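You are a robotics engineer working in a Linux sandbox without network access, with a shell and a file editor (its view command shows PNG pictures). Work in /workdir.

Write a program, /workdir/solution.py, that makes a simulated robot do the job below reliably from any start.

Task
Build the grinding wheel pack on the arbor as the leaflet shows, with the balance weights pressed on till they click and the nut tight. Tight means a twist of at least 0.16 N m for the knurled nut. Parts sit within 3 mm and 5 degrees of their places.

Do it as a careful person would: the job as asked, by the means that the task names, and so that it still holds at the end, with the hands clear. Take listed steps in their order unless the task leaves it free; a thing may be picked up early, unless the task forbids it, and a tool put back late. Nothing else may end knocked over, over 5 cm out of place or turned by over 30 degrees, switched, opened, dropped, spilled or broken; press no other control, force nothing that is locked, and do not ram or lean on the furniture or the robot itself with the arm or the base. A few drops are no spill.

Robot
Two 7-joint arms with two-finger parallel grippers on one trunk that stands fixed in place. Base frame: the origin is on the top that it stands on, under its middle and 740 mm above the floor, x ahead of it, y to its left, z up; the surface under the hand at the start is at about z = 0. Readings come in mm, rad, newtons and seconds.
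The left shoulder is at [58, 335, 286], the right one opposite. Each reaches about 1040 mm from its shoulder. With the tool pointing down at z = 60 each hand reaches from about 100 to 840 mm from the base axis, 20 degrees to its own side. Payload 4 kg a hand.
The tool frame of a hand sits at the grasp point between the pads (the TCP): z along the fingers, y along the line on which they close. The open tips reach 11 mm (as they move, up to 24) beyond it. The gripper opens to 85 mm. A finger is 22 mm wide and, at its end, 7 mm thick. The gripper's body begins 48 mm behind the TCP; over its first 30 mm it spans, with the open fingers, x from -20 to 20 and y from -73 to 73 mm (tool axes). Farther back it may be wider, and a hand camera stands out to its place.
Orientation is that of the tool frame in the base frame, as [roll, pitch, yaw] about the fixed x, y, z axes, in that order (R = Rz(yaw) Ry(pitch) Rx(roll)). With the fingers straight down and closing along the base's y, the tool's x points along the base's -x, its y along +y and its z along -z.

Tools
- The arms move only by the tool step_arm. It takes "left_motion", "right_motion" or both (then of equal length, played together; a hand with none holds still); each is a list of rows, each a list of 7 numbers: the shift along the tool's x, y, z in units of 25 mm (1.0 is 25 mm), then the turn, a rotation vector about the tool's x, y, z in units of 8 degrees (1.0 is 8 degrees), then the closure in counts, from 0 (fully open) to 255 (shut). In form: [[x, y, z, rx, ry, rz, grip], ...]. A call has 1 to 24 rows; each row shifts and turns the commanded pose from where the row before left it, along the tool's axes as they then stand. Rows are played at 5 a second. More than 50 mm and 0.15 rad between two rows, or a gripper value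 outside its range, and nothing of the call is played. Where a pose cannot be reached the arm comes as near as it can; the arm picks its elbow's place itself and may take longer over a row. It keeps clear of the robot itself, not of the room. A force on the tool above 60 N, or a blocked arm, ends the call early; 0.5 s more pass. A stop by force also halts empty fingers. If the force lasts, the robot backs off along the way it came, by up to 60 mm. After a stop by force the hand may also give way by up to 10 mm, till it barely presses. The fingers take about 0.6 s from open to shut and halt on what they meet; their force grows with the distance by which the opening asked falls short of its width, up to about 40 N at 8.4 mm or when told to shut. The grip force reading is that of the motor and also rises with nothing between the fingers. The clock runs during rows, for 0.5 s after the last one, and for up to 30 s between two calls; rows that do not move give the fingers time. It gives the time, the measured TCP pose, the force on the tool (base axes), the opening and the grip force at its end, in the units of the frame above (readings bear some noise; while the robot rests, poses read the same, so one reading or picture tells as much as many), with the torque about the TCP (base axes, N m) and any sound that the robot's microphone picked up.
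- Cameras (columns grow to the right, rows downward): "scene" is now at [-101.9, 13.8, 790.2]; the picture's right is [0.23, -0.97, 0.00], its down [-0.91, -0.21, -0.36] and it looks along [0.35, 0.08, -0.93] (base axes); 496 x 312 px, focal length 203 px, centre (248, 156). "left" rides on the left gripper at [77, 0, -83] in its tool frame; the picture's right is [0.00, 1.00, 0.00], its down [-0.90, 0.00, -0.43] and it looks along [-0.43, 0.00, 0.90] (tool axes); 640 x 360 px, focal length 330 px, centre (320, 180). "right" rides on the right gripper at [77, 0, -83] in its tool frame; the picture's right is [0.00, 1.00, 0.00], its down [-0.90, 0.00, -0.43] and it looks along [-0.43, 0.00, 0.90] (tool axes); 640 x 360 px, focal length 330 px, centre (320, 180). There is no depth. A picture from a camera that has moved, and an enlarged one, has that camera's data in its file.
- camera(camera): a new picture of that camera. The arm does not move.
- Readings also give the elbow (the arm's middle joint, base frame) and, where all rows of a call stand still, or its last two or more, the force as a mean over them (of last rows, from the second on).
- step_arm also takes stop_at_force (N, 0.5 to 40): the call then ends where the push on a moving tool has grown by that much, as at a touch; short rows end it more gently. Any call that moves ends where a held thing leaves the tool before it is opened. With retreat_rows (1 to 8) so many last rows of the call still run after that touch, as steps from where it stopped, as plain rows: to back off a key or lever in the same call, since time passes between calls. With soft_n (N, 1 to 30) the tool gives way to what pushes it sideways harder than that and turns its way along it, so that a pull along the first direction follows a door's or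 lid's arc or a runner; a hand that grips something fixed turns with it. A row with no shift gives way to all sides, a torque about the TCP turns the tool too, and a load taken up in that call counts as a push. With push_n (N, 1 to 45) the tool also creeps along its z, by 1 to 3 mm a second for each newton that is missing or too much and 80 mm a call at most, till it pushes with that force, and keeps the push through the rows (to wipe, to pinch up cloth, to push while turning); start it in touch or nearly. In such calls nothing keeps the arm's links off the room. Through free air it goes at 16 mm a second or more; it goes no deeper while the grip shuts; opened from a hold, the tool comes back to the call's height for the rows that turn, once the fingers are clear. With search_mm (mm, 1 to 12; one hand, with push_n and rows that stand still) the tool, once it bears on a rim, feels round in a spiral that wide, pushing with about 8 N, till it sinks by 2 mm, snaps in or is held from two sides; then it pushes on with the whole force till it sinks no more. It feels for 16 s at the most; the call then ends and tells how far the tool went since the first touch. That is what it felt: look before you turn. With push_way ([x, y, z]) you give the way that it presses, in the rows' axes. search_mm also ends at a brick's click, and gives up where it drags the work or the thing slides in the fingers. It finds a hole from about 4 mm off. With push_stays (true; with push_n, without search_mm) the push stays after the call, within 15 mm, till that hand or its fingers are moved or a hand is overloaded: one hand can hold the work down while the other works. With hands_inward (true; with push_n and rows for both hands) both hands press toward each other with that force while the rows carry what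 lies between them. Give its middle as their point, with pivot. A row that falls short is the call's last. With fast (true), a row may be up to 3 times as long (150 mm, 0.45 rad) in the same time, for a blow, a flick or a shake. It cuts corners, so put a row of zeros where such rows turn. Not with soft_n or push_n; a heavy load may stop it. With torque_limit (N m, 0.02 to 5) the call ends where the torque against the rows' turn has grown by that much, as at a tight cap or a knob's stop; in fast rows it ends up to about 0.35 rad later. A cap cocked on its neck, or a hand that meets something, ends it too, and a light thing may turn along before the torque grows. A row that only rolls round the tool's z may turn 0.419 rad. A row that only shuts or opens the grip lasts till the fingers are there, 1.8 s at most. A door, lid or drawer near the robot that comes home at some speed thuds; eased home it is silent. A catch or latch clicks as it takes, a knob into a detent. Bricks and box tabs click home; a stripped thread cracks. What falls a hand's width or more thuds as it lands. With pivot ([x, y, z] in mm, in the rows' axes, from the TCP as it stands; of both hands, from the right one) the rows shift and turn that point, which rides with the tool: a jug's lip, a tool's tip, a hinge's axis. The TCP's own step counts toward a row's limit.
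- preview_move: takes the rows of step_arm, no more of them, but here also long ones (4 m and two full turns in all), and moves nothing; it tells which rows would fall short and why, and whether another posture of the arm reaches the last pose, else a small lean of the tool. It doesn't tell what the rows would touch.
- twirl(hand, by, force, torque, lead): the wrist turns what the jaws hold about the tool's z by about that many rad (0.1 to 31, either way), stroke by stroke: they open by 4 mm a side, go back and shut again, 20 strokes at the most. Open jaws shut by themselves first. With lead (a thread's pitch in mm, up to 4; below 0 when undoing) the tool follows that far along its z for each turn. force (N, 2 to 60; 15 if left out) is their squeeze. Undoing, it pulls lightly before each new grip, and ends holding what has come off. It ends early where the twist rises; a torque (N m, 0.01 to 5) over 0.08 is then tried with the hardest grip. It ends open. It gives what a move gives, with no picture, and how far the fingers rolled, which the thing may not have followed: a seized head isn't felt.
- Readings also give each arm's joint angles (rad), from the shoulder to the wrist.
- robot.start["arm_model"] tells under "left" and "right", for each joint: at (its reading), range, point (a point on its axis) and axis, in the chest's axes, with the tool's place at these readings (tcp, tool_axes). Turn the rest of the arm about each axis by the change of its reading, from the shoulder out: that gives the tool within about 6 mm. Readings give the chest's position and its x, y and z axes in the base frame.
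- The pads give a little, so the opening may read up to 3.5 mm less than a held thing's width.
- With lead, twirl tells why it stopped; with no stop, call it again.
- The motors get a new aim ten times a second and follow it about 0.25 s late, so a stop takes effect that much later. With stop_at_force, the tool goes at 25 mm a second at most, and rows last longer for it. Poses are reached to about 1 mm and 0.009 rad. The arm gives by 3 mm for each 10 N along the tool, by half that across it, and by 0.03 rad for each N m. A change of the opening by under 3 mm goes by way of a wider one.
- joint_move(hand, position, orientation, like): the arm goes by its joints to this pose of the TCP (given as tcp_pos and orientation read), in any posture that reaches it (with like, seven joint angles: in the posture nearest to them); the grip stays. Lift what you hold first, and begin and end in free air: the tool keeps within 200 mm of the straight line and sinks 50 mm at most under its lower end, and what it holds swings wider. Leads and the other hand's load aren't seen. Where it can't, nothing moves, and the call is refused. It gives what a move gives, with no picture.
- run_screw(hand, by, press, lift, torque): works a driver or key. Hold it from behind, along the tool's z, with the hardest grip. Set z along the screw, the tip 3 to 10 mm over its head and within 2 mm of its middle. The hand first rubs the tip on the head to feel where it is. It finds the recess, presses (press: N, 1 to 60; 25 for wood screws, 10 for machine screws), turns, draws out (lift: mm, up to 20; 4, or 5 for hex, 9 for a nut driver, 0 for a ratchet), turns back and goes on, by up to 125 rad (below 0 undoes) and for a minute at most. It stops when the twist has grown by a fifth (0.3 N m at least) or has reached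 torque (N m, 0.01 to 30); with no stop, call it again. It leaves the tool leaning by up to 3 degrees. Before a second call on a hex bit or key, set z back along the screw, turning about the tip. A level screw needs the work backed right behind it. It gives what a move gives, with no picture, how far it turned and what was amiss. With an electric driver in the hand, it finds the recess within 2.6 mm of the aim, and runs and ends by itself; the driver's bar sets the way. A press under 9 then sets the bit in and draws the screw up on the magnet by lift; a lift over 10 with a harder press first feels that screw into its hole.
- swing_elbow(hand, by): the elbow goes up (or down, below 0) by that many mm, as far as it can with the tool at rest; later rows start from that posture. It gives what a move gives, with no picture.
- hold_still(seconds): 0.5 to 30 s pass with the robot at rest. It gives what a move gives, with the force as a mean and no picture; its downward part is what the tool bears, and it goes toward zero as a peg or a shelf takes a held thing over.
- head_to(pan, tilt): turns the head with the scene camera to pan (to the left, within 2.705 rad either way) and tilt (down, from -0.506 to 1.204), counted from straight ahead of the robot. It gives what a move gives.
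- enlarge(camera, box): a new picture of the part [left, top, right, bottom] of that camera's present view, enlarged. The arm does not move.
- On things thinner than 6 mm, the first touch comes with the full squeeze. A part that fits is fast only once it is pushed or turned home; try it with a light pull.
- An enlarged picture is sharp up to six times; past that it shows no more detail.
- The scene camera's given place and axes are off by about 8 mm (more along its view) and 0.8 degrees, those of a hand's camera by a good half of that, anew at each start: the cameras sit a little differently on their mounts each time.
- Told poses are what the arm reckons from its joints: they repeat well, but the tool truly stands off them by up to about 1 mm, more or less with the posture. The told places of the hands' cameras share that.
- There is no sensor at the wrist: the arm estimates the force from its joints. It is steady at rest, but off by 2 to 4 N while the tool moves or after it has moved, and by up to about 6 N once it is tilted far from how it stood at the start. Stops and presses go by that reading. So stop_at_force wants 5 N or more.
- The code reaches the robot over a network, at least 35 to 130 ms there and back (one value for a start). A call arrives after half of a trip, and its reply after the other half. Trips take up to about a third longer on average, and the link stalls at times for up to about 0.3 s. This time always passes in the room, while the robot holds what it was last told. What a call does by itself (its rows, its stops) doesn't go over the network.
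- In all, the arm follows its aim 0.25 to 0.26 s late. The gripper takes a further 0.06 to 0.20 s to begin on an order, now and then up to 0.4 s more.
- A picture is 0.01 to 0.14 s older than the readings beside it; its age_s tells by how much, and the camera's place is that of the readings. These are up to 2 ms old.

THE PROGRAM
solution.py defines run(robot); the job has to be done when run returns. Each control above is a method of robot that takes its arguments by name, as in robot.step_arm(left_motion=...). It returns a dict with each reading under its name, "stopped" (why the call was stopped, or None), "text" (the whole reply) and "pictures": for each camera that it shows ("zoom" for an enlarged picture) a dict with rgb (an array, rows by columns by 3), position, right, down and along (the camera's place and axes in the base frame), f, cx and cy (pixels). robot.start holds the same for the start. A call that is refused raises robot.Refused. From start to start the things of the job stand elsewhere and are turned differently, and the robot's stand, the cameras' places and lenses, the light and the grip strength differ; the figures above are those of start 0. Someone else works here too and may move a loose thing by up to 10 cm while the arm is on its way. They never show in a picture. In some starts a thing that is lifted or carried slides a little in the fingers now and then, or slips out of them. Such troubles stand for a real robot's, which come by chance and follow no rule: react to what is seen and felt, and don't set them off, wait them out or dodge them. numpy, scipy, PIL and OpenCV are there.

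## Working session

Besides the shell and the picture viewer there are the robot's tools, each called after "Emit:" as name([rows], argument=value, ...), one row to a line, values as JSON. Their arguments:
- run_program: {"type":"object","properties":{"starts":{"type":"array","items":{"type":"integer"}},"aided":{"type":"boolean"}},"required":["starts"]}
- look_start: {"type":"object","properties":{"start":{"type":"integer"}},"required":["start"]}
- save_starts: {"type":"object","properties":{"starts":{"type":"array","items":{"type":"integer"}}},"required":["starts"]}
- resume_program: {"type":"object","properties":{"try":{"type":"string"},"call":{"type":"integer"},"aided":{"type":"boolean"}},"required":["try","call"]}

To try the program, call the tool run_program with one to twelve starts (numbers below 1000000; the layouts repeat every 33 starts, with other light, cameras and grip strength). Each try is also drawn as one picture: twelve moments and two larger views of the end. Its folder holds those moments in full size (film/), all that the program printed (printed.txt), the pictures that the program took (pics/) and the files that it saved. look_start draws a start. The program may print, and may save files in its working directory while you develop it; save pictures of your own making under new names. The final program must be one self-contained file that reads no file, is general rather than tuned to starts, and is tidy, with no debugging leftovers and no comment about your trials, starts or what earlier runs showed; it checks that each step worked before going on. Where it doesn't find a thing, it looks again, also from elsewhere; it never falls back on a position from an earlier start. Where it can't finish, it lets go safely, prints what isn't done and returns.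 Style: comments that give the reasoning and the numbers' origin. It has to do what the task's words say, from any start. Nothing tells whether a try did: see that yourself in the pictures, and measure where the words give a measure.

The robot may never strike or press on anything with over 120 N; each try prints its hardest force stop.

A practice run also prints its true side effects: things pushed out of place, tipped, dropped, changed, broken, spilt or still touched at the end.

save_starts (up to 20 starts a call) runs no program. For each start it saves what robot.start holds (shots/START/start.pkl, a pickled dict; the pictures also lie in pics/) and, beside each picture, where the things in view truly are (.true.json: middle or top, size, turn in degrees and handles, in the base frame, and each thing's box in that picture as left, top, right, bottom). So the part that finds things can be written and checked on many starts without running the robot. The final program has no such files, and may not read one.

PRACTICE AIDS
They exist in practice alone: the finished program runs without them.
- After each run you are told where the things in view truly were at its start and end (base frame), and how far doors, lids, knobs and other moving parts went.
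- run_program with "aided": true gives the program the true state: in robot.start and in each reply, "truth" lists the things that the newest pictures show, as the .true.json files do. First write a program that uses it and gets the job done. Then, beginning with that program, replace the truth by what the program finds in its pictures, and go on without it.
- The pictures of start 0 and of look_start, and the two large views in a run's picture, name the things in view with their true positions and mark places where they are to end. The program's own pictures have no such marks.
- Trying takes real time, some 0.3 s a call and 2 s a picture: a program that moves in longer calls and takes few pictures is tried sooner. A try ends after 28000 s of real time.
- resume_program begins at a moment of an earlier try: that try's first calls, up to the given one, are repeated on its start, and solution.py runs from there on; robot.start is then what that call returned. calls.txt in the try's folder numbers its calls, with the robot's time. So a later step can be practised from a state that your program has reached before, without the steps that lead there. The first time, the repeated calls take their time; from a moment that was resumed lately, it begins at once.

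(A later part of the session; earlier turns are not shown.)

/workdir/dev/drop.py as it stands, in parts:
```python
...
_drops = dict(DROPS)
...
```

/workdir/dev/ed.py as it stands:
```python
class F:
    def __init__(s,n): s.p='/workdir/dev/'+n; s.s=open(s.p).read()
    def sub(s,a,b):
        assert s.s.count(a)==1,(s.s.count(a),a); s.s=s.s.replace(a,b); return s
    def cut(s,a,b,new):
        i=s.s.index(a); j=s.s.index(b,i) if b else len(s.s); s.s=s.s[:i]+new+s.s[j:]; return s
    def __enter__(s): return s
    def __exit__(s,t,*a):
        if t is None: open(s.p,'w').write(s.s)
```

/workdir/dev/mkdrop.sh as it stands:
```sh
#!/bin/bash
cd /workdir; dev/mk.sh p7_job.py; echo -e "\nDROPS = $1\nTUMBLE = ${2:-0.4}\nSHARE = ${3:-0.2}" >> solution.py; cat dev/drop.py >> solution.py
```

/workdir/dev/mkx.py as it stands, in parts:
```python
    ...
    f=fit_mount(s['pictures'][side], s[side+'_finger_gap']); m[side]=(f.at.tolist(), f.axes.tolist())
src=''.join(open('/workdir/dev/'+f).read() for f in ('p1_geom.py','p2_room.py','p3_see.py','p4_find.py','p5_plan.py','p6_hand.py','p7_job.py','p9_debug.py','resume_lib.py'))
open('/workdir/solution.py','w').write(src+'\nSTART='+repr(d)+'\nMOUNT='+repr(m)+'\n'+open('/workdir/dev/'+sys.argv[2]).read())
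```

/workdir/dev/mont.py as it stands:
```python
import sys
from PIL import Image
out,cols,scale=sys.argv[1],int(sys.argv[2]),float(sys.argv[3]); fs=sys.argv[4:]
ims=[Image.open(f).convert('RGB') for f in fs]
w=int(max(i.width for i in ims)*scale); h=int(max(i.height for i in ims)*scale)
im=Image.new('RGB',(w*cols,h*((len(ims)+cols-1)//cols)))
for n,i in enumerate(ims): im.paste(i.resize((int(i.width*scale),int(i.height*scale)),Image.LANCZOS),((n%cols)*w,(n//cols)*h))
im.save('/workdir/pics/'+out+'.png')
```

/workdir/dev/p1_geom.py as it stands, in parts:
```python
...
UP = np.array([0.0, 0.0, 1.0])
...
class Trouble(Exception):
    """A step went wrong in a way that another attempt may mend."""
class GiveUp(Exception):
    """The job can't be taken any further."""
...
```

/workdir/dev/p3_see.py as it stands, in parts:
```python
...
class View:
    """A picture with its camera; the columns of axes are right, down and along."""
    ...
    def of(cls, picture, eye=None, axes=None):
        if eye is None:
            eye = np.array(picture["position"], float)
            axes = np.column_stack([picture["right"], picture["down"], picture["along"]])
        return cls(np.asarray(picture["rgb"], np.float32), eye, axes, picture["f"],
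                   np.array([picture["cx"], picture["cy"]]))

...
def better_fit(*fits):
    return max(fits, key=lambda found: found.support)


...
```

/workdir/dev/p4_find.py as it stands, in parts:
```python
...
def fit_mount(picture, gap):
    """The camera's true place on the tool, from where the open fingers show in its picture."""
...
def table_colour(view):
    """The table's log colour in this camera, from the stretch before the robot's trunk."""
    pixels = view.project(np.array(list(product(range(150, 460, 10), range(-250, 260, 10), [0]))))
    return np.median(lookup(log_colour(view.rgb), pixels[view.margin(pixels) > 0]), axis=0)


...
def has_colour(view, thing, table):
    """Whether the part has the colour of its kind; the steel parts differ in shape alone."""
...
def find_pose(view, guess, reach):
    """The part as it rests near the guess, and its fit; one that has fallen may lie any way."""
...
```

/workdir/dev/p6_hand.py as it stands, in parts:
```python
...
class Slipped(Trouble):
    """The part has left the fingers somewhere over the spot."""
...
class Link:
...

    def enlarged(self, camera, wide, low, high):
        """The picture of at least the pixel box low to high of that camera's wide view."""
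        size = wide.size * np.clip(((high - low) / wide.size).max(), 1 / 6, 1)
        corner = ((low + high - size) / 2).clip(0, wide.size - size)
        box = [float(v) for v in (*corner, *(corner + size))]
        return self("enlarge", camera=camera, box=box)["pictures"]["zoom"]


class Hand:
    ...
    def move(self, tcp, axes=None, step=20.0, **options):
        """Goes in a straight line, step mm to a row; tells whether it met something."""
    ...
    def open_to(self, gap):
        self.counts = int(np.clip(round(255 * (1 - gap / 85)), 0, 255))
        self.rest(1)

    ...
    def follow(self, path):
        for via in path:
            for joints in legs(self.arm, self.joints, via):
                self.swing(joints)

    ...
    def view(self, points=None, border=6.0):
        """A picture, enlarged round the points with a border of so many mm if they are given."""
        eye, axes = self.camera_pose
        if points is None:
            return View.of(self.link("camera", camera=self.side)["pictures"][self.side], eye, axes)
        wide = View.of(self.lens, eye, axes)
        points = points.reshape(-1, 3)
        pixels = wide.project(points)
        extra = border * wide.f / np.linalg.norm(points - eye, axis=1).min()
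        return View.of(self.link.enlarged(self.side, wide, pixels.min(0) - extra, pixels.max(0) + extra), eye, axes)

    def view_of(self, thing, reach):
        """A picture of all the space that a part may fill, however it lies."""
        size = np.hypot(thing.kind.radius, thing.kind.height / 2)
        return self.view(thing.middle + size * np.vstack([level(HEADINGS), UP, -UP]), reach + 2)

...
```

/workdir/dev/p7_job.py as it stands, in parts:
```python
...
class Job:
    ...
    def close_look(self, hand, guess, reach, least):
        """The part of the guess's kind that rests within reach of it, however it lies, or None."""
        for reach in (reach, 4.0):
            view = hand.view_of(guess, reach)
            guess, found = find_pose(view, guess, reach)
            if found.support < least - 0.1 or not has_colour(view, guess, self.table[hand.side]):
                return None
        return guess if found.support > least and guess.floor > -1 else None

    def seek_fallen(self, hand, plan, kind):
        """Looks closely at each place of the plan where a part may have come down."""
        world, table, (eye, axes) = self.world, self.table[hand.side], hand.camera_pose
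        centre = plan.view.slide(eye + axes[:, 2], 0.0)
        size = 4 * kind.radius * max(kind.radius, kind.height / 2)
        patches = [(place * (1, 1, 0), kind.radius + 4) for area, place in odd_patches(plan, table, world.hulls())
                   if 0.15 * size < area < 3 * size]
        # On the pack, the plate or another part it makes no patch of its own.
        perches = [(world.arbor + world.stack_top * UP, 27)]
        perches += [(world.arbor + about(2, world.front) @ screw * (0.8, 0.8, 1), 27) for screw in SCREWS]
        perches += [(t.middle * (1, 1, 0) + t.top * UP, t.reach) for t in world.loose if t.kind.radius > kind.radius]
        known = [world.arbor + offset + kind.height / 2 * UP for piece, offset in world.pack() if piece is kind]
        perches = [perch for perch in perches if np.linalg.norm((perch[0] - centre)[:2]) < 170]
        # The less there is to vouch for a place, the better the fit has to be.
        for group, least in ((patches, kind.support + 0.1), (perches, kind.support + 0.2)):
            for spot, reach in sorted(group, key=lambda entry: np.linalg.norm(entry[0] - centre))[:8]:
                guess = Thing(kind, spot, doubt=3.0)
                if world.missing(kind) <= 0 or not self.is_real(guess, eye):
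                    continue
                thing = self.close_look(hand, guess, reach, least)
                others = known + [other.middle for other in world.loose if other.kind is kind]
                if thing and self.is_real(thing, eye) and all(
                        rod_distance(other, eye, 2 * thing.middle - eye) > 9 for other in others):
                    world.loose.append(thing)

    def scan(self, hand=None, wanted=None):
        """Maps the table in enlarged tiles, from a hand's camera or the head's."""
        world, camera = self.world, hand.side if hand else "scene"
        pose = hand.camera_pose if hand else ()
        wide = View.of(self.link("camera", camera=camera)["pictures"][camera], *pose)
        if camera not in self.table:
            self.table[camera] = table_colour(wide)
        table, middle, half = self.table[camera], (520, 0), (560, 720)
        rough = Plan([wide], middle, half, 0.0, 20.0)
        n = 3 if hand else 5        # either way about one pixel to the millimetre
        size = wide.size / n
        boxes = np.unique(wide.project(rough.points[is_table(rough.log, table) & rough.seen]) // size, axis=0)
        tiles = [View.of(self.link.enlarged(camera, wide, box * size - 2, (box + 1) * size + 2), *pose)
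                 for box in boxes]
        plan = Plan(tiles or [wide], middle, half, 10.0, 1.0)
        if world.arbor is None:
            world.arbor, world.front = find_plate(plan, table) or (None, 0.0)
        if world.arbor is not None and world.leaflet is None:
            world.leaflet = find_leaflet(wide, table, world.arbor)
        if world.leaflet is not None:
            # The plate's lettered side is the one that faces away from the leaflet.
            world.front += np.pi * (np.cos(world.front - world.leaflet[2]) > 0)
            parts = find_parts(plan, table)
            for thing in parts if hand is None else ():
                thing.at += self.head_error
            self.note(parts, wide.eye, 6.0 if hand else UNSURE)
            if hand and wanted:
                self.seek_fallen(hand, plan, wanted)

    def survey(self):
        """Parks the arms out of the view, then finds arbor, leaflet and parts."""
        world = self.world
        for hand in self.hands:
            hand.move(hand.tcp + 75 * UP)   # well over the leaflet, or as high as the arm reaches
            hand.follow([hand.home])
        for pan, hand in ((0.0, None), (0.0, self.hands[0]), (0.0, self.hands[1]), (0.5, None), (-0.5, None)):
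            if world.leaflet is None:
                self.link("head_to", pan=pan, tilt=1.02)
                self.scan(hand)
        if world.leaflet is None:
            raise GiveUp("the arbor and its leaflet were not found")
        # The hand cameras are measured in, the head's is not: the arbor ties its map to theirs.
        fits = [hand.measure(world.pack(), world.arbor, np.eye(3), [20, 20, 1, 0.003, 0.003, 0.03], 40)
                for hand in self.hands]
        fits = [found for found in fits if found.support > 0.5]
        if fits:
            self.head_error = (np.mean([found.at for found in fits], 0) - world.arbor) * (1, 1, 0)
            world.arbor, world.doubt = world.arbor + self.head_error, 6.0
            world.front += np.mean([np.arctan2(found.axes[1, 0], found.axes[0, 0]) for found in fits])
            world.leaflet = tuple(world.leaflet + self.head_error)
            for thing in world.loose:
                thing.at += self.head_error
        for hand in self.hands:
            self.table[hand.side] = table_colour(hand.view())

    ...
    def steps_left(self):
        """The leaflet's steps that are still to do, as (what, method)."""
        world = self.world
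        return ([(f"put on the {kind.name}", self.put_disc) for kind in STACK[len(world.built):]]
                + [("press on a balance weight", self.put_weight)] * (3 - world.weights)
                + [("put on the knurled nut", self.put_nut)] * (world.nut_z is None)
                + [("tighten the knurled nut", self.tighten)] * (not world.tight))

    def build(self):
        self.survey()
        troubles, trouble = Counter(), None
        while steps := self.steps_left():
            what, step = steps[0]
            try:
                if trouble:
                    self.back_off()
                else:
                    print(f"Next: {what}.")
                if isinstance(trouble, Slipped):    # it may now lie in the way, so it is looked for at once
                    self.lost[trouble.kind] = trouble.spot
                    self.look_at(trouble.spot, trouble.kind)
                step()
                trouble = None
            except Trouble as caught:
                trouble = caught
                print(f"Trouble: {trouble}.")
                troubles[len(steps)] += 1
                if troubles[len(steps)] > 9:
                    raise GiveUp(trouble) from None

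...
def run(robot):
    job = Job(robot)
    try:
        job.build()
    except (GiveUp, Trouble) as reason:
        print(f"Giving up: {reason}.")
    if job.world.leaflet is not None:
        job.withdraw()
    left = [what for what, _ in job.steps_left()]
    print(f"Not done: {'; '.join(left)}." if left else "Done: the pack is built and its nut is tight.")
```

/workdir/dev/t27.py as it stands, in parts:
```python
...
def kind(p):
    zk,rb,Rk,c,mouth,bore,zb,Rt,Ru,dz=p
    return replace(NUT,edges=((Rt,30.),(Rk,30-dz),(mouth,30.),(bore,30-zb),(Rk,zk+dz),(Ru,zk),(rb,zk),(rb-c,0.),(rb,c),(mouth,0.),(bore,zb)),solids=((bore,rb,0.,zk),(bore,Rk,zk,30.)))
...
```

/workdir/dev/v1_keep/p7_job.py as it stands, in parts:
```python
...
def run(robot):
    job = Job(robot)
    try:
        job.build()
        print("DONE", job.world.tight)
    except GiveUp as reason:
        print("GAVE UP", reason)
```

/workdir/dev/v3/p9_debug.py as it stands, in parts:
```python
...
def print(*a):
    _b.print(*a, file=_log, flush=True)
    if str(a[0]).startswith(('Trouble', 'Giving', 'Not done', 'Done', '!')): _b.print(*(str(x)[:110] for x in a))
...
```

```bash
cd /workdir && python3 dev/mont.py m 3 0.66 runs/031_start21/fit0{60,61,62,63,65,68,78,26,51}.jpg; grep "pose06[01]\|fit06[2-8]\|fit078" runs/031_start21/log.txt | cut -c1-200
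```

```text
   pose060 sup 0.43 n 207 cream wheel mid [710.75 196.95   6.5 ] floor 0.0 lean 0 head 0 spin -0 from [711.08 196.88   6.5 ] reach 17
   pose061 sup 0.31 n 208 cream wheel mid [710.69 196.92   6.5 ] floor 0.0 lean 0 head 0 spin -0 from [710.75 196.95   6.5 ] reach 4
   fit062 sup 0.59 at [710.6  196.59   6.08] moved [-0.09 -0.33 -0.42] turned [ 0.   -0.01  0.  ]
   fit063 sup 0.70 at [710.75 197.49  68.3 ] moved [-0.21  1.09 -1.  ] turned [-0.01 -0.36 -0.  ]
   fit064 sup 0.71 at [465.72  20.86 146.37] moved [-0.01  0.05 -0.01] turned [ 0.2 -0.1  0. ]
   fit065 sup 0.59 at [520.6   20.78   0.75] moved [0.04 0.59 0.75] turned [ 0.27 -0.29 -0.3 ]
   fit066 sup 0.73 at [519.87  19.52 139.7 ] moved [0.05 0.04 0.03] turned [ 0.24 -0.28  0.  ]
   fit067 sup 0.80 at [519.76  20.18 137.36] moved [0.01 0.   0.02] turned [ 0.06  0.05 -0.  ]
   fit068 sup 0.58 at [519.94  20.4   95.12] moved [-0.05  0.17  0.12] turned [0.64 0.83 0.  ]
   fit078 sup 0.42 at [520.76  20.52   0.36] moved [ 0.16 -0.26  0.36] turned [ 0.13 -0.16  0.07]
```

View /workdir/pics/m.png

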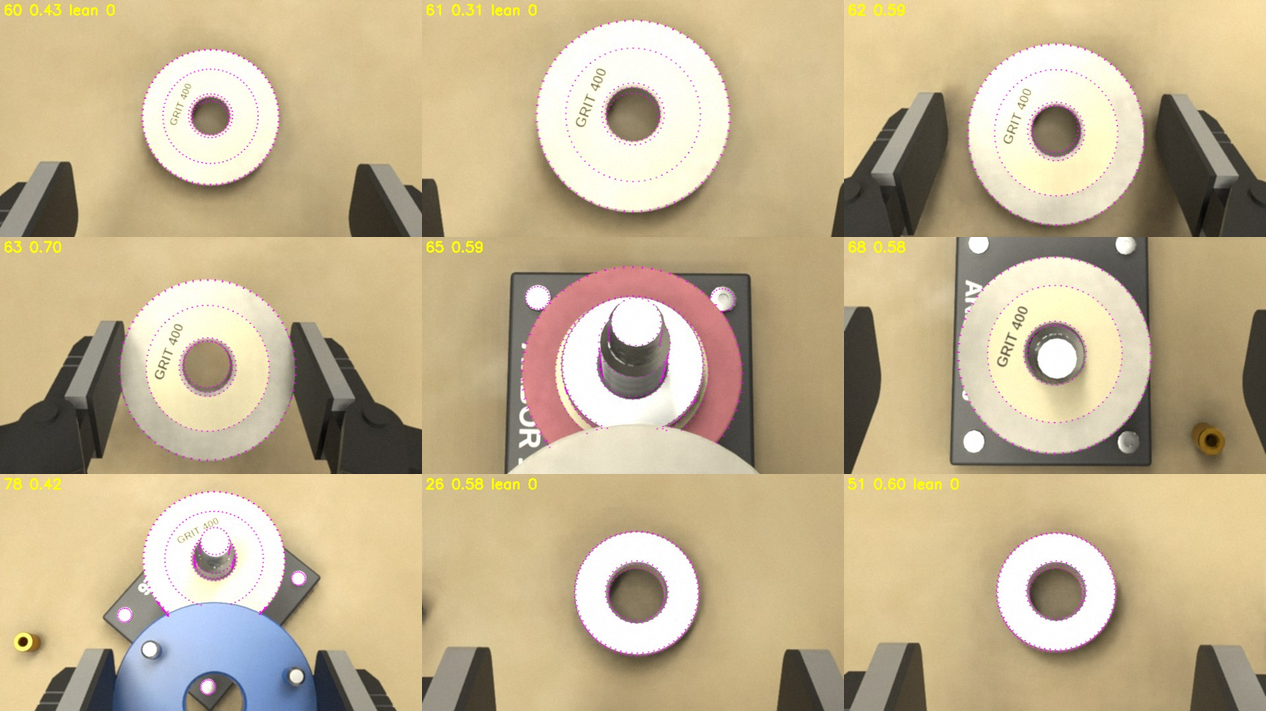

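```bash
cd /workdir && for d in runs/030* runs/031*; do echo "== $d"; sed -n '/tighten/,$p' $d/log.txt | grep "twirl\|torque_limit" | tail -n +3 | sed 's/.*\(twirl\|step_arm\) . //; s/\[[^]]*\] F\[[^]]*\]//' | cut -c1-210; done | head -70
```

```text
== runs/030_start0
{'by': 16.518669603065035, 'torque': 0.12, 'lead': 1.75}  T0.04 gap 48.0/0.1 {'stopped': 'the twist at the wrist rose to the torque asked for', 'fingers rolled': '8.29', 'strokes': '5'} 
{'by': 0.6, 'torque': 0.24}  T-0.02 gap 48.0/0.0 {'stopped': 'the twist at the wrist rose to the torque asked for', 'fingers rolled': '0.017', 'strokes': '2'} 
== runs/030_start1
{'by': 17.329391563135058, 'torque': 0.12, 'lead': 1.75}  T0.16 gap 48.4/0.0 {'stopped': 'the twist at the wrist rose to the torque asked for', 'fingers rolled': '8.762', 'strokes': '5'} 
{'by': 0.6, 'torque': 0.24}  T0.05 gap 48.0/0.1 {'stopped': 'the twist at the wrist rose to the torque asked for', 'fingers rolled': '0.035', 'strokes': '2'} 
== runs/030_start2
{'by': 17.849646087205613, 'torque': 0.12, 'lead': 1.75}  T0.07 gap 48.4/0.1 {'stopped': 'the twist at the wrist rose to the torque asked for', 'fingers rolled': '8.762', 'strokes': '5'} 
{'by': 0.6, 'torque': 0.24}  T-0.08 gap 48.4/0.0 {'stopped': 'the twist at the wrist rose to the torque asked for', 'fingers rolled': '0.017', 'strokes': '2'} 
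== runs/030_start28
{'by': 17.27537125772725, 'torque': 0.12, 'lead': 1.75}  T0.12 gap 48.5/0.1 {'stopped': 'the twist at the wrist rose to the torque asked for', 'fingers rolled': '8.762', 'strokes': '5'} 
{'by': 0.6, 'torque': 0.24}  T0.16 gap 48.1/0.0 {'stopped': 'the twist at the wrist rose to the torque asked for', 'fingers rolled': '0.035', 'strokes': '2'} 
== runs/030_start29
{'by': 19.040414208710313, 'torque': 0.12, 'lead': 1.75}  T0.03 gap 48.1/0.1 {'stopped': 'the twist at the wrist rose to the torque asked for', 'fingers rolled': '9.634', 'strokes': '6'} 
{'by': 0.6, 'torque': 0.24}  T0.08 gap 48.1/0.1 {'stopped': 'the twist at the wrist rose to the torque asked for', 'fingers rolled': '0.017', 'strokes': '2'} 
== runs/030_start3
{'by': 17.780519249527295, 'torque': 0.12, 'lead': 1.75}  T0.12 gap 48.0/0.1 {'stopped': 'the twist at the wrist rose to the torque asked for', 'fingers rolled': '9.669', 'strokes': '6'} 
{'by': 0.6, 'torque': 0.24}  T0.03 gap 48.0/0.1 {'stopped': 'the twist at the wrist rose to the torque asked for', 'fingers rolled': '0.017', 'strokes': '2'} 
== runs/030_start30
{'by': 18.445524456903247, 'torque': 0.12, 'lead': 1.75}  T0.02 gap 48.4/0.0 {'stopped': 'the twist at the wrist rose to the torque asked for', 'fingers rolled': '8.744', 'strokes': '5'} 
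{'by': 0.6, 'torque': 0.24}  T-0.07 gap 48.4/0.2 {'stopped': 'the twist at the wrist rose to the torque asked for', 'fingers rolled': '0.035', 'strokes': '2'} 
== runs/030_start31
{'by': 19.32708047266402, 'torque': 0.12, 'lead': 1.75}  T0.06 gap 48.0/0.0 {'stopped': 'the twist at the wrist rose to the torque asked for', 'fingers rolled': '8.762', 'strokes': '5'} 
{'by': 0.6, 'torque': 0.24}  T0.05 gap 48.0/0.0 {'stopped': 'the twist at the wrist rose to the torque asked for', 'fingers rolled': '0.035', 'strokes': '2'} 
== runs/030_start32
{'by': 20.664231446082937, 'torque': 0.12, 'lead': 1.75}  T0.09 gap 48.4/0.0 {'stopped': 'the twist at the wrist rose to the torque asked for', 'fingers rolled': '11.013', 'strokes': '6'} 
{'by': 0.6, 'torque': 0.24}  T0.08 gap 48.4/0.1 {'stopped': 'the twist at the wrist rose to the torque asked for', 'fingers rolled': '0.035', 'strokes': '2'} 
== runs/030_start4
{'by': 16.353322702547125, 'torque': 0.12, 'lead': 1.75}  T-0.19 gap 48.1/0.2 {'stopped': 'the twist at the wrist rose to the torque asked for', 'fingers rolled': '8.308', 'strokes': '5'} 
{'by': 0.6, 'torque': 0.24}  T-0.09 gap 48.1/0.0 {'stopped': 'the twist at the wrist rose to the torque asked for', 'fingers rolled': '0.035', 'strokes': '2'} 
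== runs/030_start5
{'by': 17.972469323143688, 'torque': 0.12, 'lead': 1.75}  T-0.17 gap 48.0/0.1 {'stopped': 'the twist at the wrist rose to the torque asked for', 'fingers rolled': '8.762', 'strokes': '5'} 
{'by': 0.6, 'torque': 0.24}  T-0.19 gap 48.0/0.0 {'stopped': 'the twist at the wrist rose to the torque asked for', 'fingers rolled': '0.017', 'strokes': '2'} 
== runs/030_start6
{'by': 20.053232560405785, 'torque': 0.12, 'lead': 1.75}  T-0.01 gap 48.1/0.0 {'stopped': 'the twist at the wrist rose to the torque asked for', 'fingers rolled': '8.762', 'strokes': '5'} 
{'by': 0.6, 'torque': 0.24}  T0.03 gap 48.1/0.1 {'stopped': 'the twist at the wrist rose to the torque asked for', 'fingers rolled': '0.017', 'strokes': '2'} 
== runs/031_start21
{'by': 18.115092860953197, 'torque': 0.12, 'lead': 1.75}  T0.17 gap 47.9/0.1 {'stopped': 'the twist at the wrist rose to the torque asked for', 'fingers rolled': '8.762', 'strokes': '5'} 
{'by': 0.6, 'torque': 0.24}  T0.03 gap 47.9/0.1 {'stopped': 'the twist at the wrist rose to the torque asked for', 'fingers rolled': '0.017', 'strokes': '2'} 
== runs/031_start22
{'by': 17.270748169722637, 'torque': 0.12, 'lead': 1.75}  T0.02 gap 48.0/0.1 {'stopped': 'the twist at the wrist rose to the torque asked for', 'fingers rolled': '8.308', 'strokes': '5'} 
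{'by': 0.6, 'torque': 0.24}  T0.1 gap 48.0/0.1 {'stopped': 'the twist at the wrist rose to the torque asked for', 'fingers rolled': '0.035', 'strokes': '2'} 
== runs/031_start26
{'by': 18.396812942828213, 'torque': 0.12, 'lead': 1.75}  T0.0 gap 48.0/0.0 {'stopped': 'the twist at the wrist rose to the torque asked for', 'fingers rolled': '8.744', 'strokes': '5'} 
{'by': 0.6, 'torque': 0.24}  T0.01 gap 48.0/0.0 {'stopped': 'the twist at the wrist rose to the torque asked for', 'fingers rolled': '0.035', 'strokes': '2'} 
== runs/031_start9
{'by': 16.853171368404382, 'torque': 0.12, 'lead': 1.75}  T0.09 gap 48.0/0.0 {'stopped': 'the twist at the wrist rose to the torque asked for', 'fingers rolled': '7.4', 'strokes': '5'} 
{'by': 0.6, 'torque': 0.24}  T0.02 gap 48.0/0.0 {'stopped': 'the twist at the wrist rose to the torque asked for', 'fingers rolled': '0.035', 'strokes': '2'} 
```

```bash
cd /workdir/dev && cp p*.py v3/ && cat > /tmp/e.py <<'E'
from ed import F
with F('p7_job.py') as f:
    f.cut('''        for reach in (reach, 4.0):
            view = hand.view_of''','''    def seek_fallen''','''        supports = []
        for reach in (reach, 4.0):      # the second picture is enlarged round what the first has found
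            view = hand.view_of(guess, reach)
            guess, found = find_pose(view, guess, reach)
            supports.append(found.support)
            if found.support < least - 0.1 or not has_colour(view, guess, self.table[hand.side]):
                return None
        return guess if max(supports) > least and guess.floor > -1 else None

''')
    f.sub('''        for hand in self.hands:
            hand.move(hand.tcp + 75 * UP)   # well over the leaflet, or as high as the arm reaches
            hand.follow([hand.home])
''','''        for hand in self.hands:
            if not hand.parked:
                hand.move(hand.tcp + 75 * UP)   # well over the leaflet, or as high as the arm reaches
                hand.follow([hand.home])
            if hand.mount.support < 0.8:        # the fingers may stand out better against this ground
                picture = self.link("camera", camera=hand.side)["pictures"][hand.side]
                hand.mount = better_fit(hand.mount, fit_mount(picture, hand.gap))
''')
    f.sub('''            raise GiveUp("the arbor and its leaflet were not found")''','''            world.arbor = None      # what passed for the plate may have been something else
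            raise Trouble("the arbor and its leaflet were not found")''')
    f.sub('''        for hand in self.hands:
            if hand.load is None and hand.gap < 60''','''        for hand in self.hands if self.world.leaflet else ():
            if hand.load is None and hand.gap < 60''')
    f.sub('''        return ([(f"put on the {kind.name}", self.put_disc)''','''        return ([("find the arbor and the parts", self.survey)] * (world.leaflet is None)
                + [(f"put on the {kind.name}", self.put_disc)''')
    f.sub('''        self.survey()
        troubles, trouble''','''        troubles, trouble''')
    f.sub('''            except Trouble as caught:
''','''            except (Trouble, ValueError) as caught:     # numpy's way to say that a picture shows nothing to fit
''')
    f.sub('''    except (GiveUp, Trouble) as reason:''','''    except GiveUp as reason:''')
E
PYTHONPATH=. python3 /tmp/e.py && sed -n '/def survey/,/def hover/p;/def back_off/,$p' p7_job.py
```

```text
    def survey(self):
        """Parks the arms out of the view, then finds arbor, leaflet and parts."""
        world = self.world
        for hand in self.hands:
            if not hand.parked:
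                hand.move(hand.tcp + 75 * UP)   # well over the leaflet, or as high as the arm reaches
                hand.follow([hand.home])
            if hand.mount.support < 0.8:        # the fingers may stand out better against this ground
                picture = self.link("camera", camera=hand.side)["pictures"][hand.side]
                hand.mount = better_fit(hand.mount, fit_mount(picture, hand.gap))
        for pan, hand in ((0.0, None), (0.0, self.hands[0]), (0.0, self.hands[1]), (0.5, None), (-0.5, None)):
            if world.leaflet is None:
                self.link("head_to", pan=pan, tilt=1.02)
                self.scan(hand)
        if world.leaflet is None:
            world.arbor = None      # what passed for the plate may have been something else
            raise Trouble("the arbor and its leaflet were not found")
        # The hand cameras are measured in, the head's is not: the arbor ties its map to theirs.
        fits = [hand.measure(world.pack(), world.arbor, np.eye(3), [20, 20, 1, 0.003, 0.003, 0.03], 40)
                for hand in self.hands]
        fits = [found for found in fits if found.support > 0.5]
        if fits:
            self.head_error = (np.mean([found.at for found in fits], 0) - world.arbor) * (1, 1, 0)
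            world.arbor, world.doubt = world.arbor + self.head_error, 6.0
            world.front += np.mean([np.arctan2(found.axes[1, 0], found.axes[0, 0]) for found in fits])
            world.leaflet = tuple(world.leaflet + self.head_error)
            for thing in world.loose:
                thing.at += self.head_error
        for hand in self.hands:
            self.table[hand.side] = table_colour(hand.view())

    def hover(self, spot, turned=0.0):
    def back_off(self):
        """After trouble: empty fingers open a little, and any low hand rises straight up."""
        for hand in self.hands if self.world.leaflet else ():
            if hand.load is None and hand.gap < 60 and not hand.parked:
                hand.open_to(hand.gap + SPARE_GAP)
            near_arbor = np.linalg.norm((hand.tcp - self.world.arbor)[:2]) < 90
            rise = (TIP_Z + 65 if near_arbor else 100) - hand.tcp[2]
            if rise > 0:
                hand.move(hand.tcp + rise * UP, step=10.0)

    def steps_left(self):
        """The leaflet's steps that are still to do, as (what, method)."""
        world = self.world
        return ([("find the arbor and the parts", self.survey)] * (world.leaflet is None)
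                + [(f"put on the {kind.name}", self.put_disc) for kind in STACK[len(world.built):]]
                + [("press on a balance weight", self.put_weight)] * (3 - world.weights)
                + [("put on the knurled nut", self.put_nut)] * (world.nut_z is None)
                + [("tighten the knurled nut", self.tighten)] * (not world.tight))

    def build(self):
        troubles, trouble = Counter(), None
        while steps := self.steps_left():
            what, step = steps[0]
            try:
                if trouble:
                    self.back_off()
                else:
                    print(f"Next: {what}.")
                if isinstance(trouble, Slipped):    # it may now lie in the way, so it is looked for at once
                    self.lost[trouble.kind] = trouble.spot
                    self.look_at(trouble.spot, trouble.kind)
                step()
                trouble = None
            except (Trouble, ValueError) as caught:     # numpy's way to say that a picture shows nothing to fit
                trouble = caught
                print(f"Trouble: {trouble}.")
                troubles[len(steps)] += 1
                if troubles[len(steps)] > 9:
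                    raise GiveUp(trouble) from None

    def withdraw(self):
        """Lays down what is still held and takes the hands clear, as far as that can be done."""
        for attempt, hand in product(range(2), self.hands):
            with suppress(Trouble, GiveUp):
                self.back_off()
                if hand.load:
                    self.set_down(hand)
                self.park(hand)


def run(robot):
    job = Job(robot)
    try:
        job.build()
    except GiveUp as reason:
        print(f"Giving up: {reason}.")
    if job.world.leaflet is not None:
        job.withdraw()
    left = [what for what, _ in job.steps_left()]
    print(f"Not done: {'; '.join(left)}." if left else "Done: the pack is built and its nut is tight.")
```

```bash
cd /workdir/dev && cat > /tmp/e.py <<'E'
from ed import F
with F('p7_job.py') as f:
    f.sub('''        for hand in self.hands:
            self.table[hand.side] = table_colour(hand.view())
''','')
    f.sub('''            if hand.mount.support < 0.8:        # the fingers may stand out better against this ground
                picture = self.link("camera", camera=hand.side)["pictures"][hand.side]
                hand.mount = better_fit(hand.mount, fit_mount(picture, hand.gap))
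''','''        for hand in self.hands:
            picture = hand.picture()
            if hand.mount.support < 0.8:        # the fingers may stand out better against this ground
                hand.mount = better_fit(hand.mount, fit_mount(picture, hand.gap))
            self.table[hand.side] = table_colour(View.of(picture, *hand.camera_pose))
''')
    f.sub('hand.picture()','self.link.picture(hand.side)')
    f.sub('''View.of(self.link("camera", camera=camera)["pictures"][camera], *pose)''','View.of(self.link.picture(camera), *pose)')
with F('p6_hand.py') as f:
    f.sub('''    def enlarged(self, camera''','''    def picture(self, camera):
        return self("camera", camera=camera)["pictures"][camera]

    def enlarged(self, camera''')
    f.sub('''View.of(self.link("camera", camera=self.side)["pictures"][self.side], eye, axes)''','View.of(self.link.picture(self.side), eye, axes)')
E
PYTHONPATH=. python3 /tmp/e.py && cat >> drop.py <<'E'
_over = dict(_drops.pop('over', {}))
_line1 = Job.line_up
def _line2(self, hand, seat):
    r = _line1(self, hand, seat)
    if _over.get(seat.kind.name, 0) > 0:
        _over[seat.kind.name] -= 1
        load, hand.load = hand.load, None
        hand.open_to(load.opening)
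        print(f"! dropped {seat.kind.name} over its seat")
        raise Slipped(seat.kind, hand.tcp * (1, 1, 0))
    return r
Job.line_up = _line2
_tw0 = Hand.twirl
def _tw(self, by, torque, **o):
    r = _tw0(self, by, torque, **o)
    if _drops.get('nutaway', 0) > 0:
        _drops['nutaway'] -= 1
        raise Trouble("forced after a twirl")
    return r
Hand.twirl = _tw
_ml0 = Job.measure_pack
def _ml(self, hand):
    if hand.load and _drops.get('quit') == hand.load.thing.kind.name:
        raise GiveUp("forced while holding")
    return _ml0(self, hand)
Job.measure_pack = _ml
E
cd .. && dev/mkdrop.sh "{'back flange':2,'green wheel':2,'spacer ring':3,'pink wheel':1,'cream wheel':2,'balance flange':2,'nutaway':1,'over':{'pink wheel':1}}" 0.8 0.5
```

```text
(no output)
```

Emit:
run_program(starts=[40,47,54])

```text
start 40: the program ran to its end; ended at 1118 s after 775 calls; force stops 0; side effects: none; picture: runs/032_start40/film.png
truly, at the start (base frame, mm): back flange middle [265.0, -23.0, 5.0], turned -89.0 degrees; abrasive wheel middle [844.0, -36.0, 7.0], turned 91.0 degrees; spacer ring middle [596.0, -136.0, 5.0], turned 93.0 degrees; abrasive wheel middle [243.0, 150.0, 7.0], turned -66.0 degrees; spacer ring middle [767.0, 123.0, 5.0], turned 147.0 degrees; abrasive wheel middle [434.0, 105.0, 7.0], turned -65.0 degrees; balance flange middle [566.0, 125.0, 9.0], turned 28.0 degrees; balance weight middle [773.0, -5.0, 7.0], turned -93.0 degrees; balance weight middle [770.0, -222.0, 7.0], turned 37.0 degrees; balance weight middle [477.0, -50.0, 7.0], turned 120.0 degrees; knurled nut middle [409.0, -35.0, 15.0], turned 80.0 degrees; leaflet middle [541.0, 290.0, 133.0], turned 2.0 degrees
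truly, at the end (base frame, mm): abrasive wheel middle [580.0, -20.0, 58.0], turned 1.0 degrees; abrasive wheel middle [580.0, -20.0, 80.0], turned -172.0 degrees; abrasive wheel middle [580.0, -19.0, 102.0], turned 19.0 degrees; balance flange middle [580.0, -20.0, 117.0], turned -1.0 degrees; balance weight middle [600.0, -9.0, 125.0], turned -48.0 degrees; balance weight middle [580.0, -43.0, 125.0], turned 114.0 degrees; balance weight middle [560.0, -8.0, 125.0], turned 104.0 degrees; knurled nut middle [580.0, -20.0, 134.0], turned 57.0 degrees
! dropped back flange at [448.  -9. 148.] share 0.49
Trouble: the back flange slipped out of the fingers.
! dropped back flange at [484.  -8. 136.] share 0.41
Trouble: the back flange slipped out of the fingers.
Trouble: the green wheel slipped out of the fingers.
! dropped green wheel at [803.   3.  94.] share 0.09
Trouble: the green wheel slipped out of the fingers.
! dropped green wheel at [564.  33. 186.] share 0.49
Trouble: the green wheel slipped out of the fingers.
! dropped spacer ring at [694.  78. 130.] share 0.20
Trouble: the spacer ring slipped out of the fingers.
! dropped spacer ring at [688.  87.  92.] share 0.00
Trouble: the spacer ring slipped out of the fingers.
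! dropped spacer ring at [ 572. -114.  114.] share 0.27
Trouble: the spacer ring slipped out of the fingers.
! dropped pink wheel at [259. 107.  73.] share 0.06
Trouble: the pink wheel slipped out of the fingers.
Trouble: the pink wheel slipped out of the fingers.
! dropped pink wheel over its seat
Trouble: the pink wheel slipped out of the fingers.
! dropped cream wheel at [437. 124. 102.] share 0.03
Trouble: the cream wheel slipped out of the fingers.
Trouble: the cream wheel slipped out of the fingers.
! dropped cream wheel at [459.  61.  96.] share 0.12
Trouble: the cream wheel slipped out of the fingers.
! dropped balance flange at [572. 112.  97.] share 0.00
Trouble: the balance flange slipped out of the fingers.
! dropped balance flange at [567. 117. 101.] share 0.10
Trouble: the balance flange slipped out of the fingers.
Trouble: the balance weight slipped out of the fingers.
Trouble: forced after a twirl.
Done: the pack is built and its nut is tight.

start 47: the program ran to its end; ended at 234 s after 197 calls; force stops 0; side effects: none; picture: runs/032_start47/film.png
truly, at the start (base frame, mm): back flange middle [135.0, 48.0, 5.0], turned 117.0 degrees; abrasive wheel middle [348.0, -148.0, 7.0], turned -37.0 degrees; spacer ring middle [170.0, -55.0, 5.0], turned 14.0 degrees; abrasive wheel middle [39.0, 124.0, 7.0], turned -100.0 degrees; spacer ring middle [141.0, -131.0, 5.0], turned -141.0 degrees; abrasive wheel middle [263.0, 144.0, 7.0], turned 28.0 degrees; balance flange middle [177.0, -352.0, 9.0], turned -55.0 degrees; knurled nut middle [305.0, -26.0, 15.0], turned 124.0 degrees; leaflet middle [538.0, -259.0, 133.0], turned -87.0 degrees
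truly, at the end (base frame, mm): abrasive wheel middle [230.0, -180.0, 58.0], turned -60.0 degrees; spacer ring middle [218.0, -108.0, 10.0], turned 74.0 degrees; abrasive wheel middle [39.0, 124.0, 7.0], turned -100.0 degrees; spacer ring middle [141.0, -131.0, 5.0], turned -141.0 degrees; abrasive wheel middle [263.0, 144.0, 7.0], turned 28.0 degrees; balance flange middle [177.0, -352.0, 9.0], turned -55.0 degrees; balance weight middle [227.0, -278.0, 7.0], turned -6.0 degrees; balance weight middle [270.0, -300.0, 7.0], turned -158.0 degrees; balance weight middle [256.0, -371.0, 7.0], turned -109.0 degrees; knurled nut middle [305.0, -26.0, 15.0], turned 124.0 degrees; leaflet middle [538.0, -259.0, 133.0], turned -87.0 degrees
! dropped back flange at [156. -24. 122.] share 0.49
Trouble: the back flange slipped out of the fingers.
! dropped back flange at [180. -26.  90.] share 0.16
Trouble: the back flange slipped out of the fingers.
! dropped green wheel at [ 352. -152.  104.] share 0.07
Trouble: the green wheel slipped out of the fingers.
! dropped green wheel at [ 335. -124.  114.] share 0.28
Trouble: the green wheel slipped out of the fingers.
! dropped spacer ring at [189. -76. 101.] share 0.03
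Trouble: the spacer ring slipped out of the fingers.
Trouble: the left arm has no free way.
Trouble: the left arm has no free way.
Trouble: the left arm has no free way.
Trouble: the left arm has no free way.
Trouble: the left arm has no free way.
Trouble: the left arm has no free way.
Trouble: the left arm has no free way.
Trouble: the left arm has no free way.
Trouble: the left arm has no free way.
Giving up: the left arm has no free way.
Not done: put on the spacer ring; put on the pink wheel; put on the spacer ring; put on the cream wheel; put o

start 54: the program ran to its end; ended at 762 s after 640 calls; force stops 0; side effects: none; picture: runs/032_start54/film.png
truly, at the start (base frame, mm): back flange middle [475.0, 169.0, 5.0], turned 35.0 degrees; abrasive wheel middle [329.0, 35.0, 7.0], turned 101.0 degrees; spacer ring middle [750.0, -108.0, 5.0], turned 121.0 degrees; abrasive wheel middle [713.0, 82.0, 7.0], turned 135.0 degrees; spacer ring middle [615.0, 116.0, 5.0], turned 89.0 degrees; abrasive wheel middle [711.0, 197.0, 7.0], turned 9.0 degrees; balance flange middle [344.0, -69.0, 9.0], turned -5.0 degrees; balance weight middle [477.0, -51.0, 7.0], turned -11.0 degrees; balance weight middle [423.0, 91.0, 7.0], turned -135.0 degrees; knurled nut middle [873.0, 137.0, 15.0], turned 45.0 degrees; leaflet middle [494.0, -283.0, 133.0], turned 171.0 degrees
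truly, at the end (base frame, mm): back flange middle [520.0, 20.0, 47.0], turned 21.0 degrees; abrasive wheel middle [520.0, 20.0, 58.0], turned 102.0 degrees; abrasive wheel middle [520.0, 20.0, 80.0], turned 136.0 degrees; spacer ring middle [520.0, 20.0, 69.0], turned 90.0 degrees; abrasive wheel middle [520.0, 20.0, 102.0], turned 3.0 degrees; balance flange middle [406.0, -63.0, 11.0], turned -99.0 degrees; balance weight middle [477.0, -51.0, 7.0], turned -11.0 degrees; balance weight middle [500.0, 9.0, 115.0], turned 104.0 degrees; balance weight middle [397.0, -40.0, 8.0], turned 110.0 degrees; knurled nut middle [873.0, 137.0, 15.0], turned 45.0 degrees
! dropped back flange at [462. 154.  98.] share 0.07
Trouble: the back flange slipped out of the fingers.
! dropped back flange at [466. 147.  90.] share 0.02
Trouble: the back flange slipped out of the fingers.
! dropped green wheel at [357.  50.  91.] share 0.28
Trouble: the green wheel slipped out of the fingers.
! dropped green wheel at [431.  31.  91.] share 0.46
Trouble: the green wheel slipped out of the fingers.
! dropped spacer ring at [643. -74. 122.] share 0.27
Trouble: the spacer ring slipped out of the fingers.
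! dropped spacer ring at [618. -68. 113.] share 0.19
Trouble: the spacer ring slipped out of the fingers.
! dropped spacer ring at [556. -30. 144.] share 0.45
Trouble: the spacer ring slipped out of the fingers.
! dropped pink wheel at [546. -37. 189.] share 0.47
Trouble: the pink wheel slipped out of the fingers.
! dropped pink wheel over its seat
Trouble: the pink wheel slipped out of the fingers.
! dropped cream wheel at [653. 180. 106.] share 0.11
Trouble: the cream wheel slipped out of the fingers.
! dropped cream wheel at [669. 172. 102.] share 0.02
Trouble: the cream wheel slipped out of the fingers.
! dropped balance flange at [371. -36. 100.] share 0.12
Trouble: the balance flange slipped out of the fingers.
! dropped balance flange at [430. -18. 152.] share 0.29
Trouble: the balance flange slipped out of the fingers.
Trouble: the balance weight did not click.
Trouble: the balance weight did not click.
Giving up: no hand can get at the balance weight.
Not done: press on a balance weight; press on a balance weight; press on a balance weight; put on the knurled
```

```bash
cd /workdir && sed -n '/Next: put on the balance flange/,/Next: press/p' runs/032_start54/log.txt | cut -c1-215
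```

```text
Next: put on the balance flange.
   plan right balance flange mid [342. -70.   5.] floor 0.0 lean 0 head 0 spin 0 tilt 0 cost 5.3 phi 75 rest None gap 58.1 14.0 
  #473 546.1 joint_move r  [341.6, -69.9, 105.4] F[0.3, -1.6, 0.1] T-0.03 gap 72.1/0.1  dq 0.00
  #474 546.9 step_arm r  [341.7, -69.7, 105.4] F[0.0, -1.1, 0.0] T-0.02 gap 72.1/0.1  
   pose116 sup 0.86 n 160 balance flange mid [343.85 -69.09   5.  ] floor -0.0 lean 0 head 0 spin 25 from [342. -70.   5.] reach 16
   pose117 sup 0.90 n 158 balance flange mid [343.86 -69.11   5.  ] floor 0.0 lean 0 head 0 spin 25 from [343.85 -69.09   5.  ] reach 4
   plan right balance flange mid [343.86 -69.11   5.  ] floor 0.0 lean 0 head 0 spin 25 tilt 0 cost 0.2 phi 75 rest None gap 58.1 14.0 ready
  #478 549.0 step_arm r  [344.3, -69.5, 52.1] F[-2.0, 1.2, 1.9] T-0.03 gap 72.1/0.1  
  #479 550.9 step_arm r {'stop_at_force': 8} [344.0, -69.6, 19.9] F[-0.3, -1.5, 0.2] T0.05 gap 72.1/0.0  
   fit118 sup 0.96 at [343.91 -69.65   5.34] moved [ 0.06 -0.54  0.34] turned [ 0.23 -0.04 -0.02]
  #481 552.7 step_arm r  [343.4, -68.8, 20.2] F[0.3, -1.4, -0.9] T-0.04 gap 57.6/21.6  
  #482 554.1 step_arm r  [344.1, -68.8, 90.6] F[-0.8, -0.8, -1.1] T-0.09 gap 57.6/21.1  
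   fit119 sup 0.96 at [343.98 -69.87  71.08] moved [-0.64 -0.24  0.56] turned [ 0.55 -0.47 -0.12]
  #484 555.2 joint_move r  [361.2, -60.9, 96.4] F[-0.7, -2.0, -0.6] T0.11 gap 57.6/22.1  dq 0.02
  #485 556.4 step_arm r  [370.8, -36.3, 99.8] F[-3.1, -0.8, 0.9] T-0.01 gap 66.8/0.1  
! dropped balance flange at [371. -36. 100.] share 0.12
Trouble: the balance flange slipped out of the fingers.
  #486 557.2 step_arm r  [371.1, -36.6, 101.1] F[-2.2, -0.8, -0.5] T-0.05 gap 66.8/0.0  
  #487 562.3 joint_move r  [401.3, -43.8, 271.5] F[1.0, -2.4, -0.8] T-0.16 gap 66.8/0.1  dq 0.05
   scan right [520.61  21.06   0.  ] [('knurled n', 883, 139, 12), ('balance w', 184, -154, 12), ('balance w', 424, 91, 6), ('balance w', 477, -51, 6), ('balance f', 358, -49, 7)]
   plan right balance flange mid [358. -49.   5.] floor 0.0 lean 0 head 0 spin 0 tilt 35 cost 5.2 phi 135 rest None gap 58.1 14.0 
  #498 568.3 joint_move r  [384.3, -75.5, 97.3] F[0.2, -0.4, 1.4] T0.07 gap 66.8/0.1  dq 0.06
  #499 569.3 step_arm r  [384.2, -75.5, 97.5] F[-0.1, -0.2, 1.2] T0.03 gap 72.1/0.0  
   pose120 sup 0.98 n 128 balance flange mid [357.68 -49.66   5.  ] floor 0.0 lean 0 head 0 spin 32 from [358. -49.   5.] reach 14
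   pose121 sup 0.99 n 128 balance flange mid [357.7  -49.65   5.  ] floor 0.0 lean 0 head 0 spin 32 from [357.68 -49.66   5.  ] reach 4
   plan right balance flange mid [357.7  -49.65   5.  ] floor 0.0 lean 0 head 0 spin 32 tilt 35 cost -0.0 phi 135 rest None gap 58.1 14.0 ready
  #503 571.4 step_arm r  [359.9, -51.7, 55.1] F[-0.5, -2.4, -0.8] T-0.09 gap 72.1/0.1  
  #504 573.3 step_arm r {'stop_at_force': 8} [359.4, -51.6, 23.3] F[-1.8, 0.0, 0.2] T-0.05 gap 72.1/0.0  
   fit122 sup 0.94 at [358.32 -50.18   5.15] moved [ 0.62 -0.54  0.15] turned [0.01 0.03 0.11]
  #506 574.6 step_arm r  [359.5, -51.6, 23.3] F[-1.6, -0.1, 0.2] T-0.05 gap 58.0/18.9  
  #507 576.0 step_arm r  [359.4, -51.4, 93.7] F[-1.4, -1.0, -0.4] T-0.11 gap 58.0/18.5  
   fit123 sup 0.90 at [358.17 -49.98  70.62] moved [-0.11  0.01  0.21] turned [0.14 0.25 0.02]
  #509 578.2 joint_move r  [440.6, -34.6, 135.1] F[-1.4, -0.9, 0.3] T-0.06 gap 58.0/18.3  dq 0.01
  #510 579.4 step_arm r  [430.2, -17.6, 152.0] F[-2.3, -0.9, -0.4] T-0.08 gap 66.5/0.1  
! dropped balance flange at [430. -18. 152.] share 0.29
Trouble: the balance flange slipped out of the fingers.
  #511 582.7 joint_move r  [457.3, -33.4, 272.0] F[-1.9, -2.2, -0.7] T-0.25 gap 66.5/0.1  dq 0.07
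   scan right [520.61  21.06   0.  ] [('knurled n', 883, 139, 12), ('balance w', 184, -154, 12), ('balance w', 424, 91, 6), ('balance w', 477, -51, 6), ('balance f', 444, -30, 7)]
   plan right balance flange mid [444. -30.   5.] floor 0.0 lean 0 head 0 spin 0 tilt 35 cost 7.1 phi 0 rest None gap 58.1 14.0 
  #522 590.1 joint_move r  [426.4, 197.5, 193.8] F[-3.3, -1.5, 1.0] T-0.06 gap 66.5/0.0  dq 0.05
  #523 594.0 joint_move r  [405.7, -30.1, 97.8] F[-1.4, -0.1, -1.0] T0.03 gap 66.5/0.1  dq 0.01
  #524 595.0 step_arm r  [406.6, -30.1, 97.4] F[-1.3, -0.6, -0.4] T-0.08 gap 72.4/0.0  
   pose124 sup 0.87 n 116 balance flange mid [445.69 -29.37  17.3 ] floor 0.0 lean 164 head 13 spin 72 from [444. -30.   5.] reach 14
   pose125 sup 0.88 n 138 balance flange mid [446.22 -29.33  12.53] floor -0.0 lean 15 head -168 spin -68 from [445.69 -29.37  17.3 ] reach 4
   plan right balance flange mid [446.22 -29.33  12.53] floor -0.0 lean 15 head -168 spin -68 tilt 25 cost 3.1 phi 165 rest None gap 58.1 14.0 ready
  #528 597.1 step_arm r  [440.3, -29.8, 75.3] F[-2.4, -0.9, 0.7] T0.1 gap 72.4/0.0  
  #529 599.5 step_arm r {'stop_at_force': 8} [441.8, -30.3, 30.2] F[-1.8, -0.5, -0.3] T0.06 gap 72.4/0.1  
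   fit126 sup 0.89 at [445.82 -29.43  12.49] moved [-0.4  -0.1  -0.04] turned [0.11 0.2  0.11]
  #531 601.4 step_arm r  [441.5, -30.4, 30.1] F[-1.7, -1.5, -1.1] T0.19 gap 57.6/21.6  
  #532 602.8 step_arm r  [441.9, -30.9, 100.5] F[-1.3, -0.4, -1.6] T0.0 gap 57.6/21.5  
   fit127 sup 0.91 at [447.44 -29.62  77.8 ] moved [-0.05  0.02 -0.22] turned [0.24 0.8  0.01]
  #534 610.4 joint_move r  [394.9, 5.1, 172.2] F[-1.7, -0.9, -1.9] T-0.14 gap 57.6/21.5  dq 0.03
  #535 611.8 joint_move r  [513.9, -33.1, 169.0] F[-0.7, -1.6, -1.0] T-0.01 gap 57.6/21.4  dq 0.01
   fit128 sup 0.94 at [513.99 -33.38 145.51] moved [ 0.02 -0.02 -0.31] turned [ 0.02 -0.12 -0.01]
   fit129 sup 0.73 at [520.65  20.88   1.38] moved [ 0.04 -0.17  1.38] turned [0.51 0.06 0.09]
  #538 613.6 step_arm r  [520.4, 20.3, 163.2] F[-1.9, -1.5, -1.6] T-0.05 gap 57.6/22.0  
   fit130 sup 0.93 at [520.49  20.08 139.84] moved [-0.02 -0.01 -0.16] turned [ 0.01 -0.13  0.02]
  #540 616.2 step_arm r {'stop_at_force': 10} [520.7, 19.5, 132.0] F[-1.8, -1.5, 0.9] T-0.1 gap 57.6/21.7 {'stopped': 'row 2 (right hand): force'} 
  #541 617.2 step_arm r  [520.7, 19.5, 131.9] F[-1.4, -1.3, 0.1] T-0.11 gap 71.6/0.0  
  #542 618.4 step_arm r  [520.2, 19.7, 185.2] F[-0.9, -0.8, -1.1] T0.0 gap 71.6/0.0  
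   fit131 sup 0.92 at [520.66  19.61 109.02] moved [-0.12 -0.2   1.02] turned [ 0.15  0.11 -0.  ]
Next: press on a balance weight.
```

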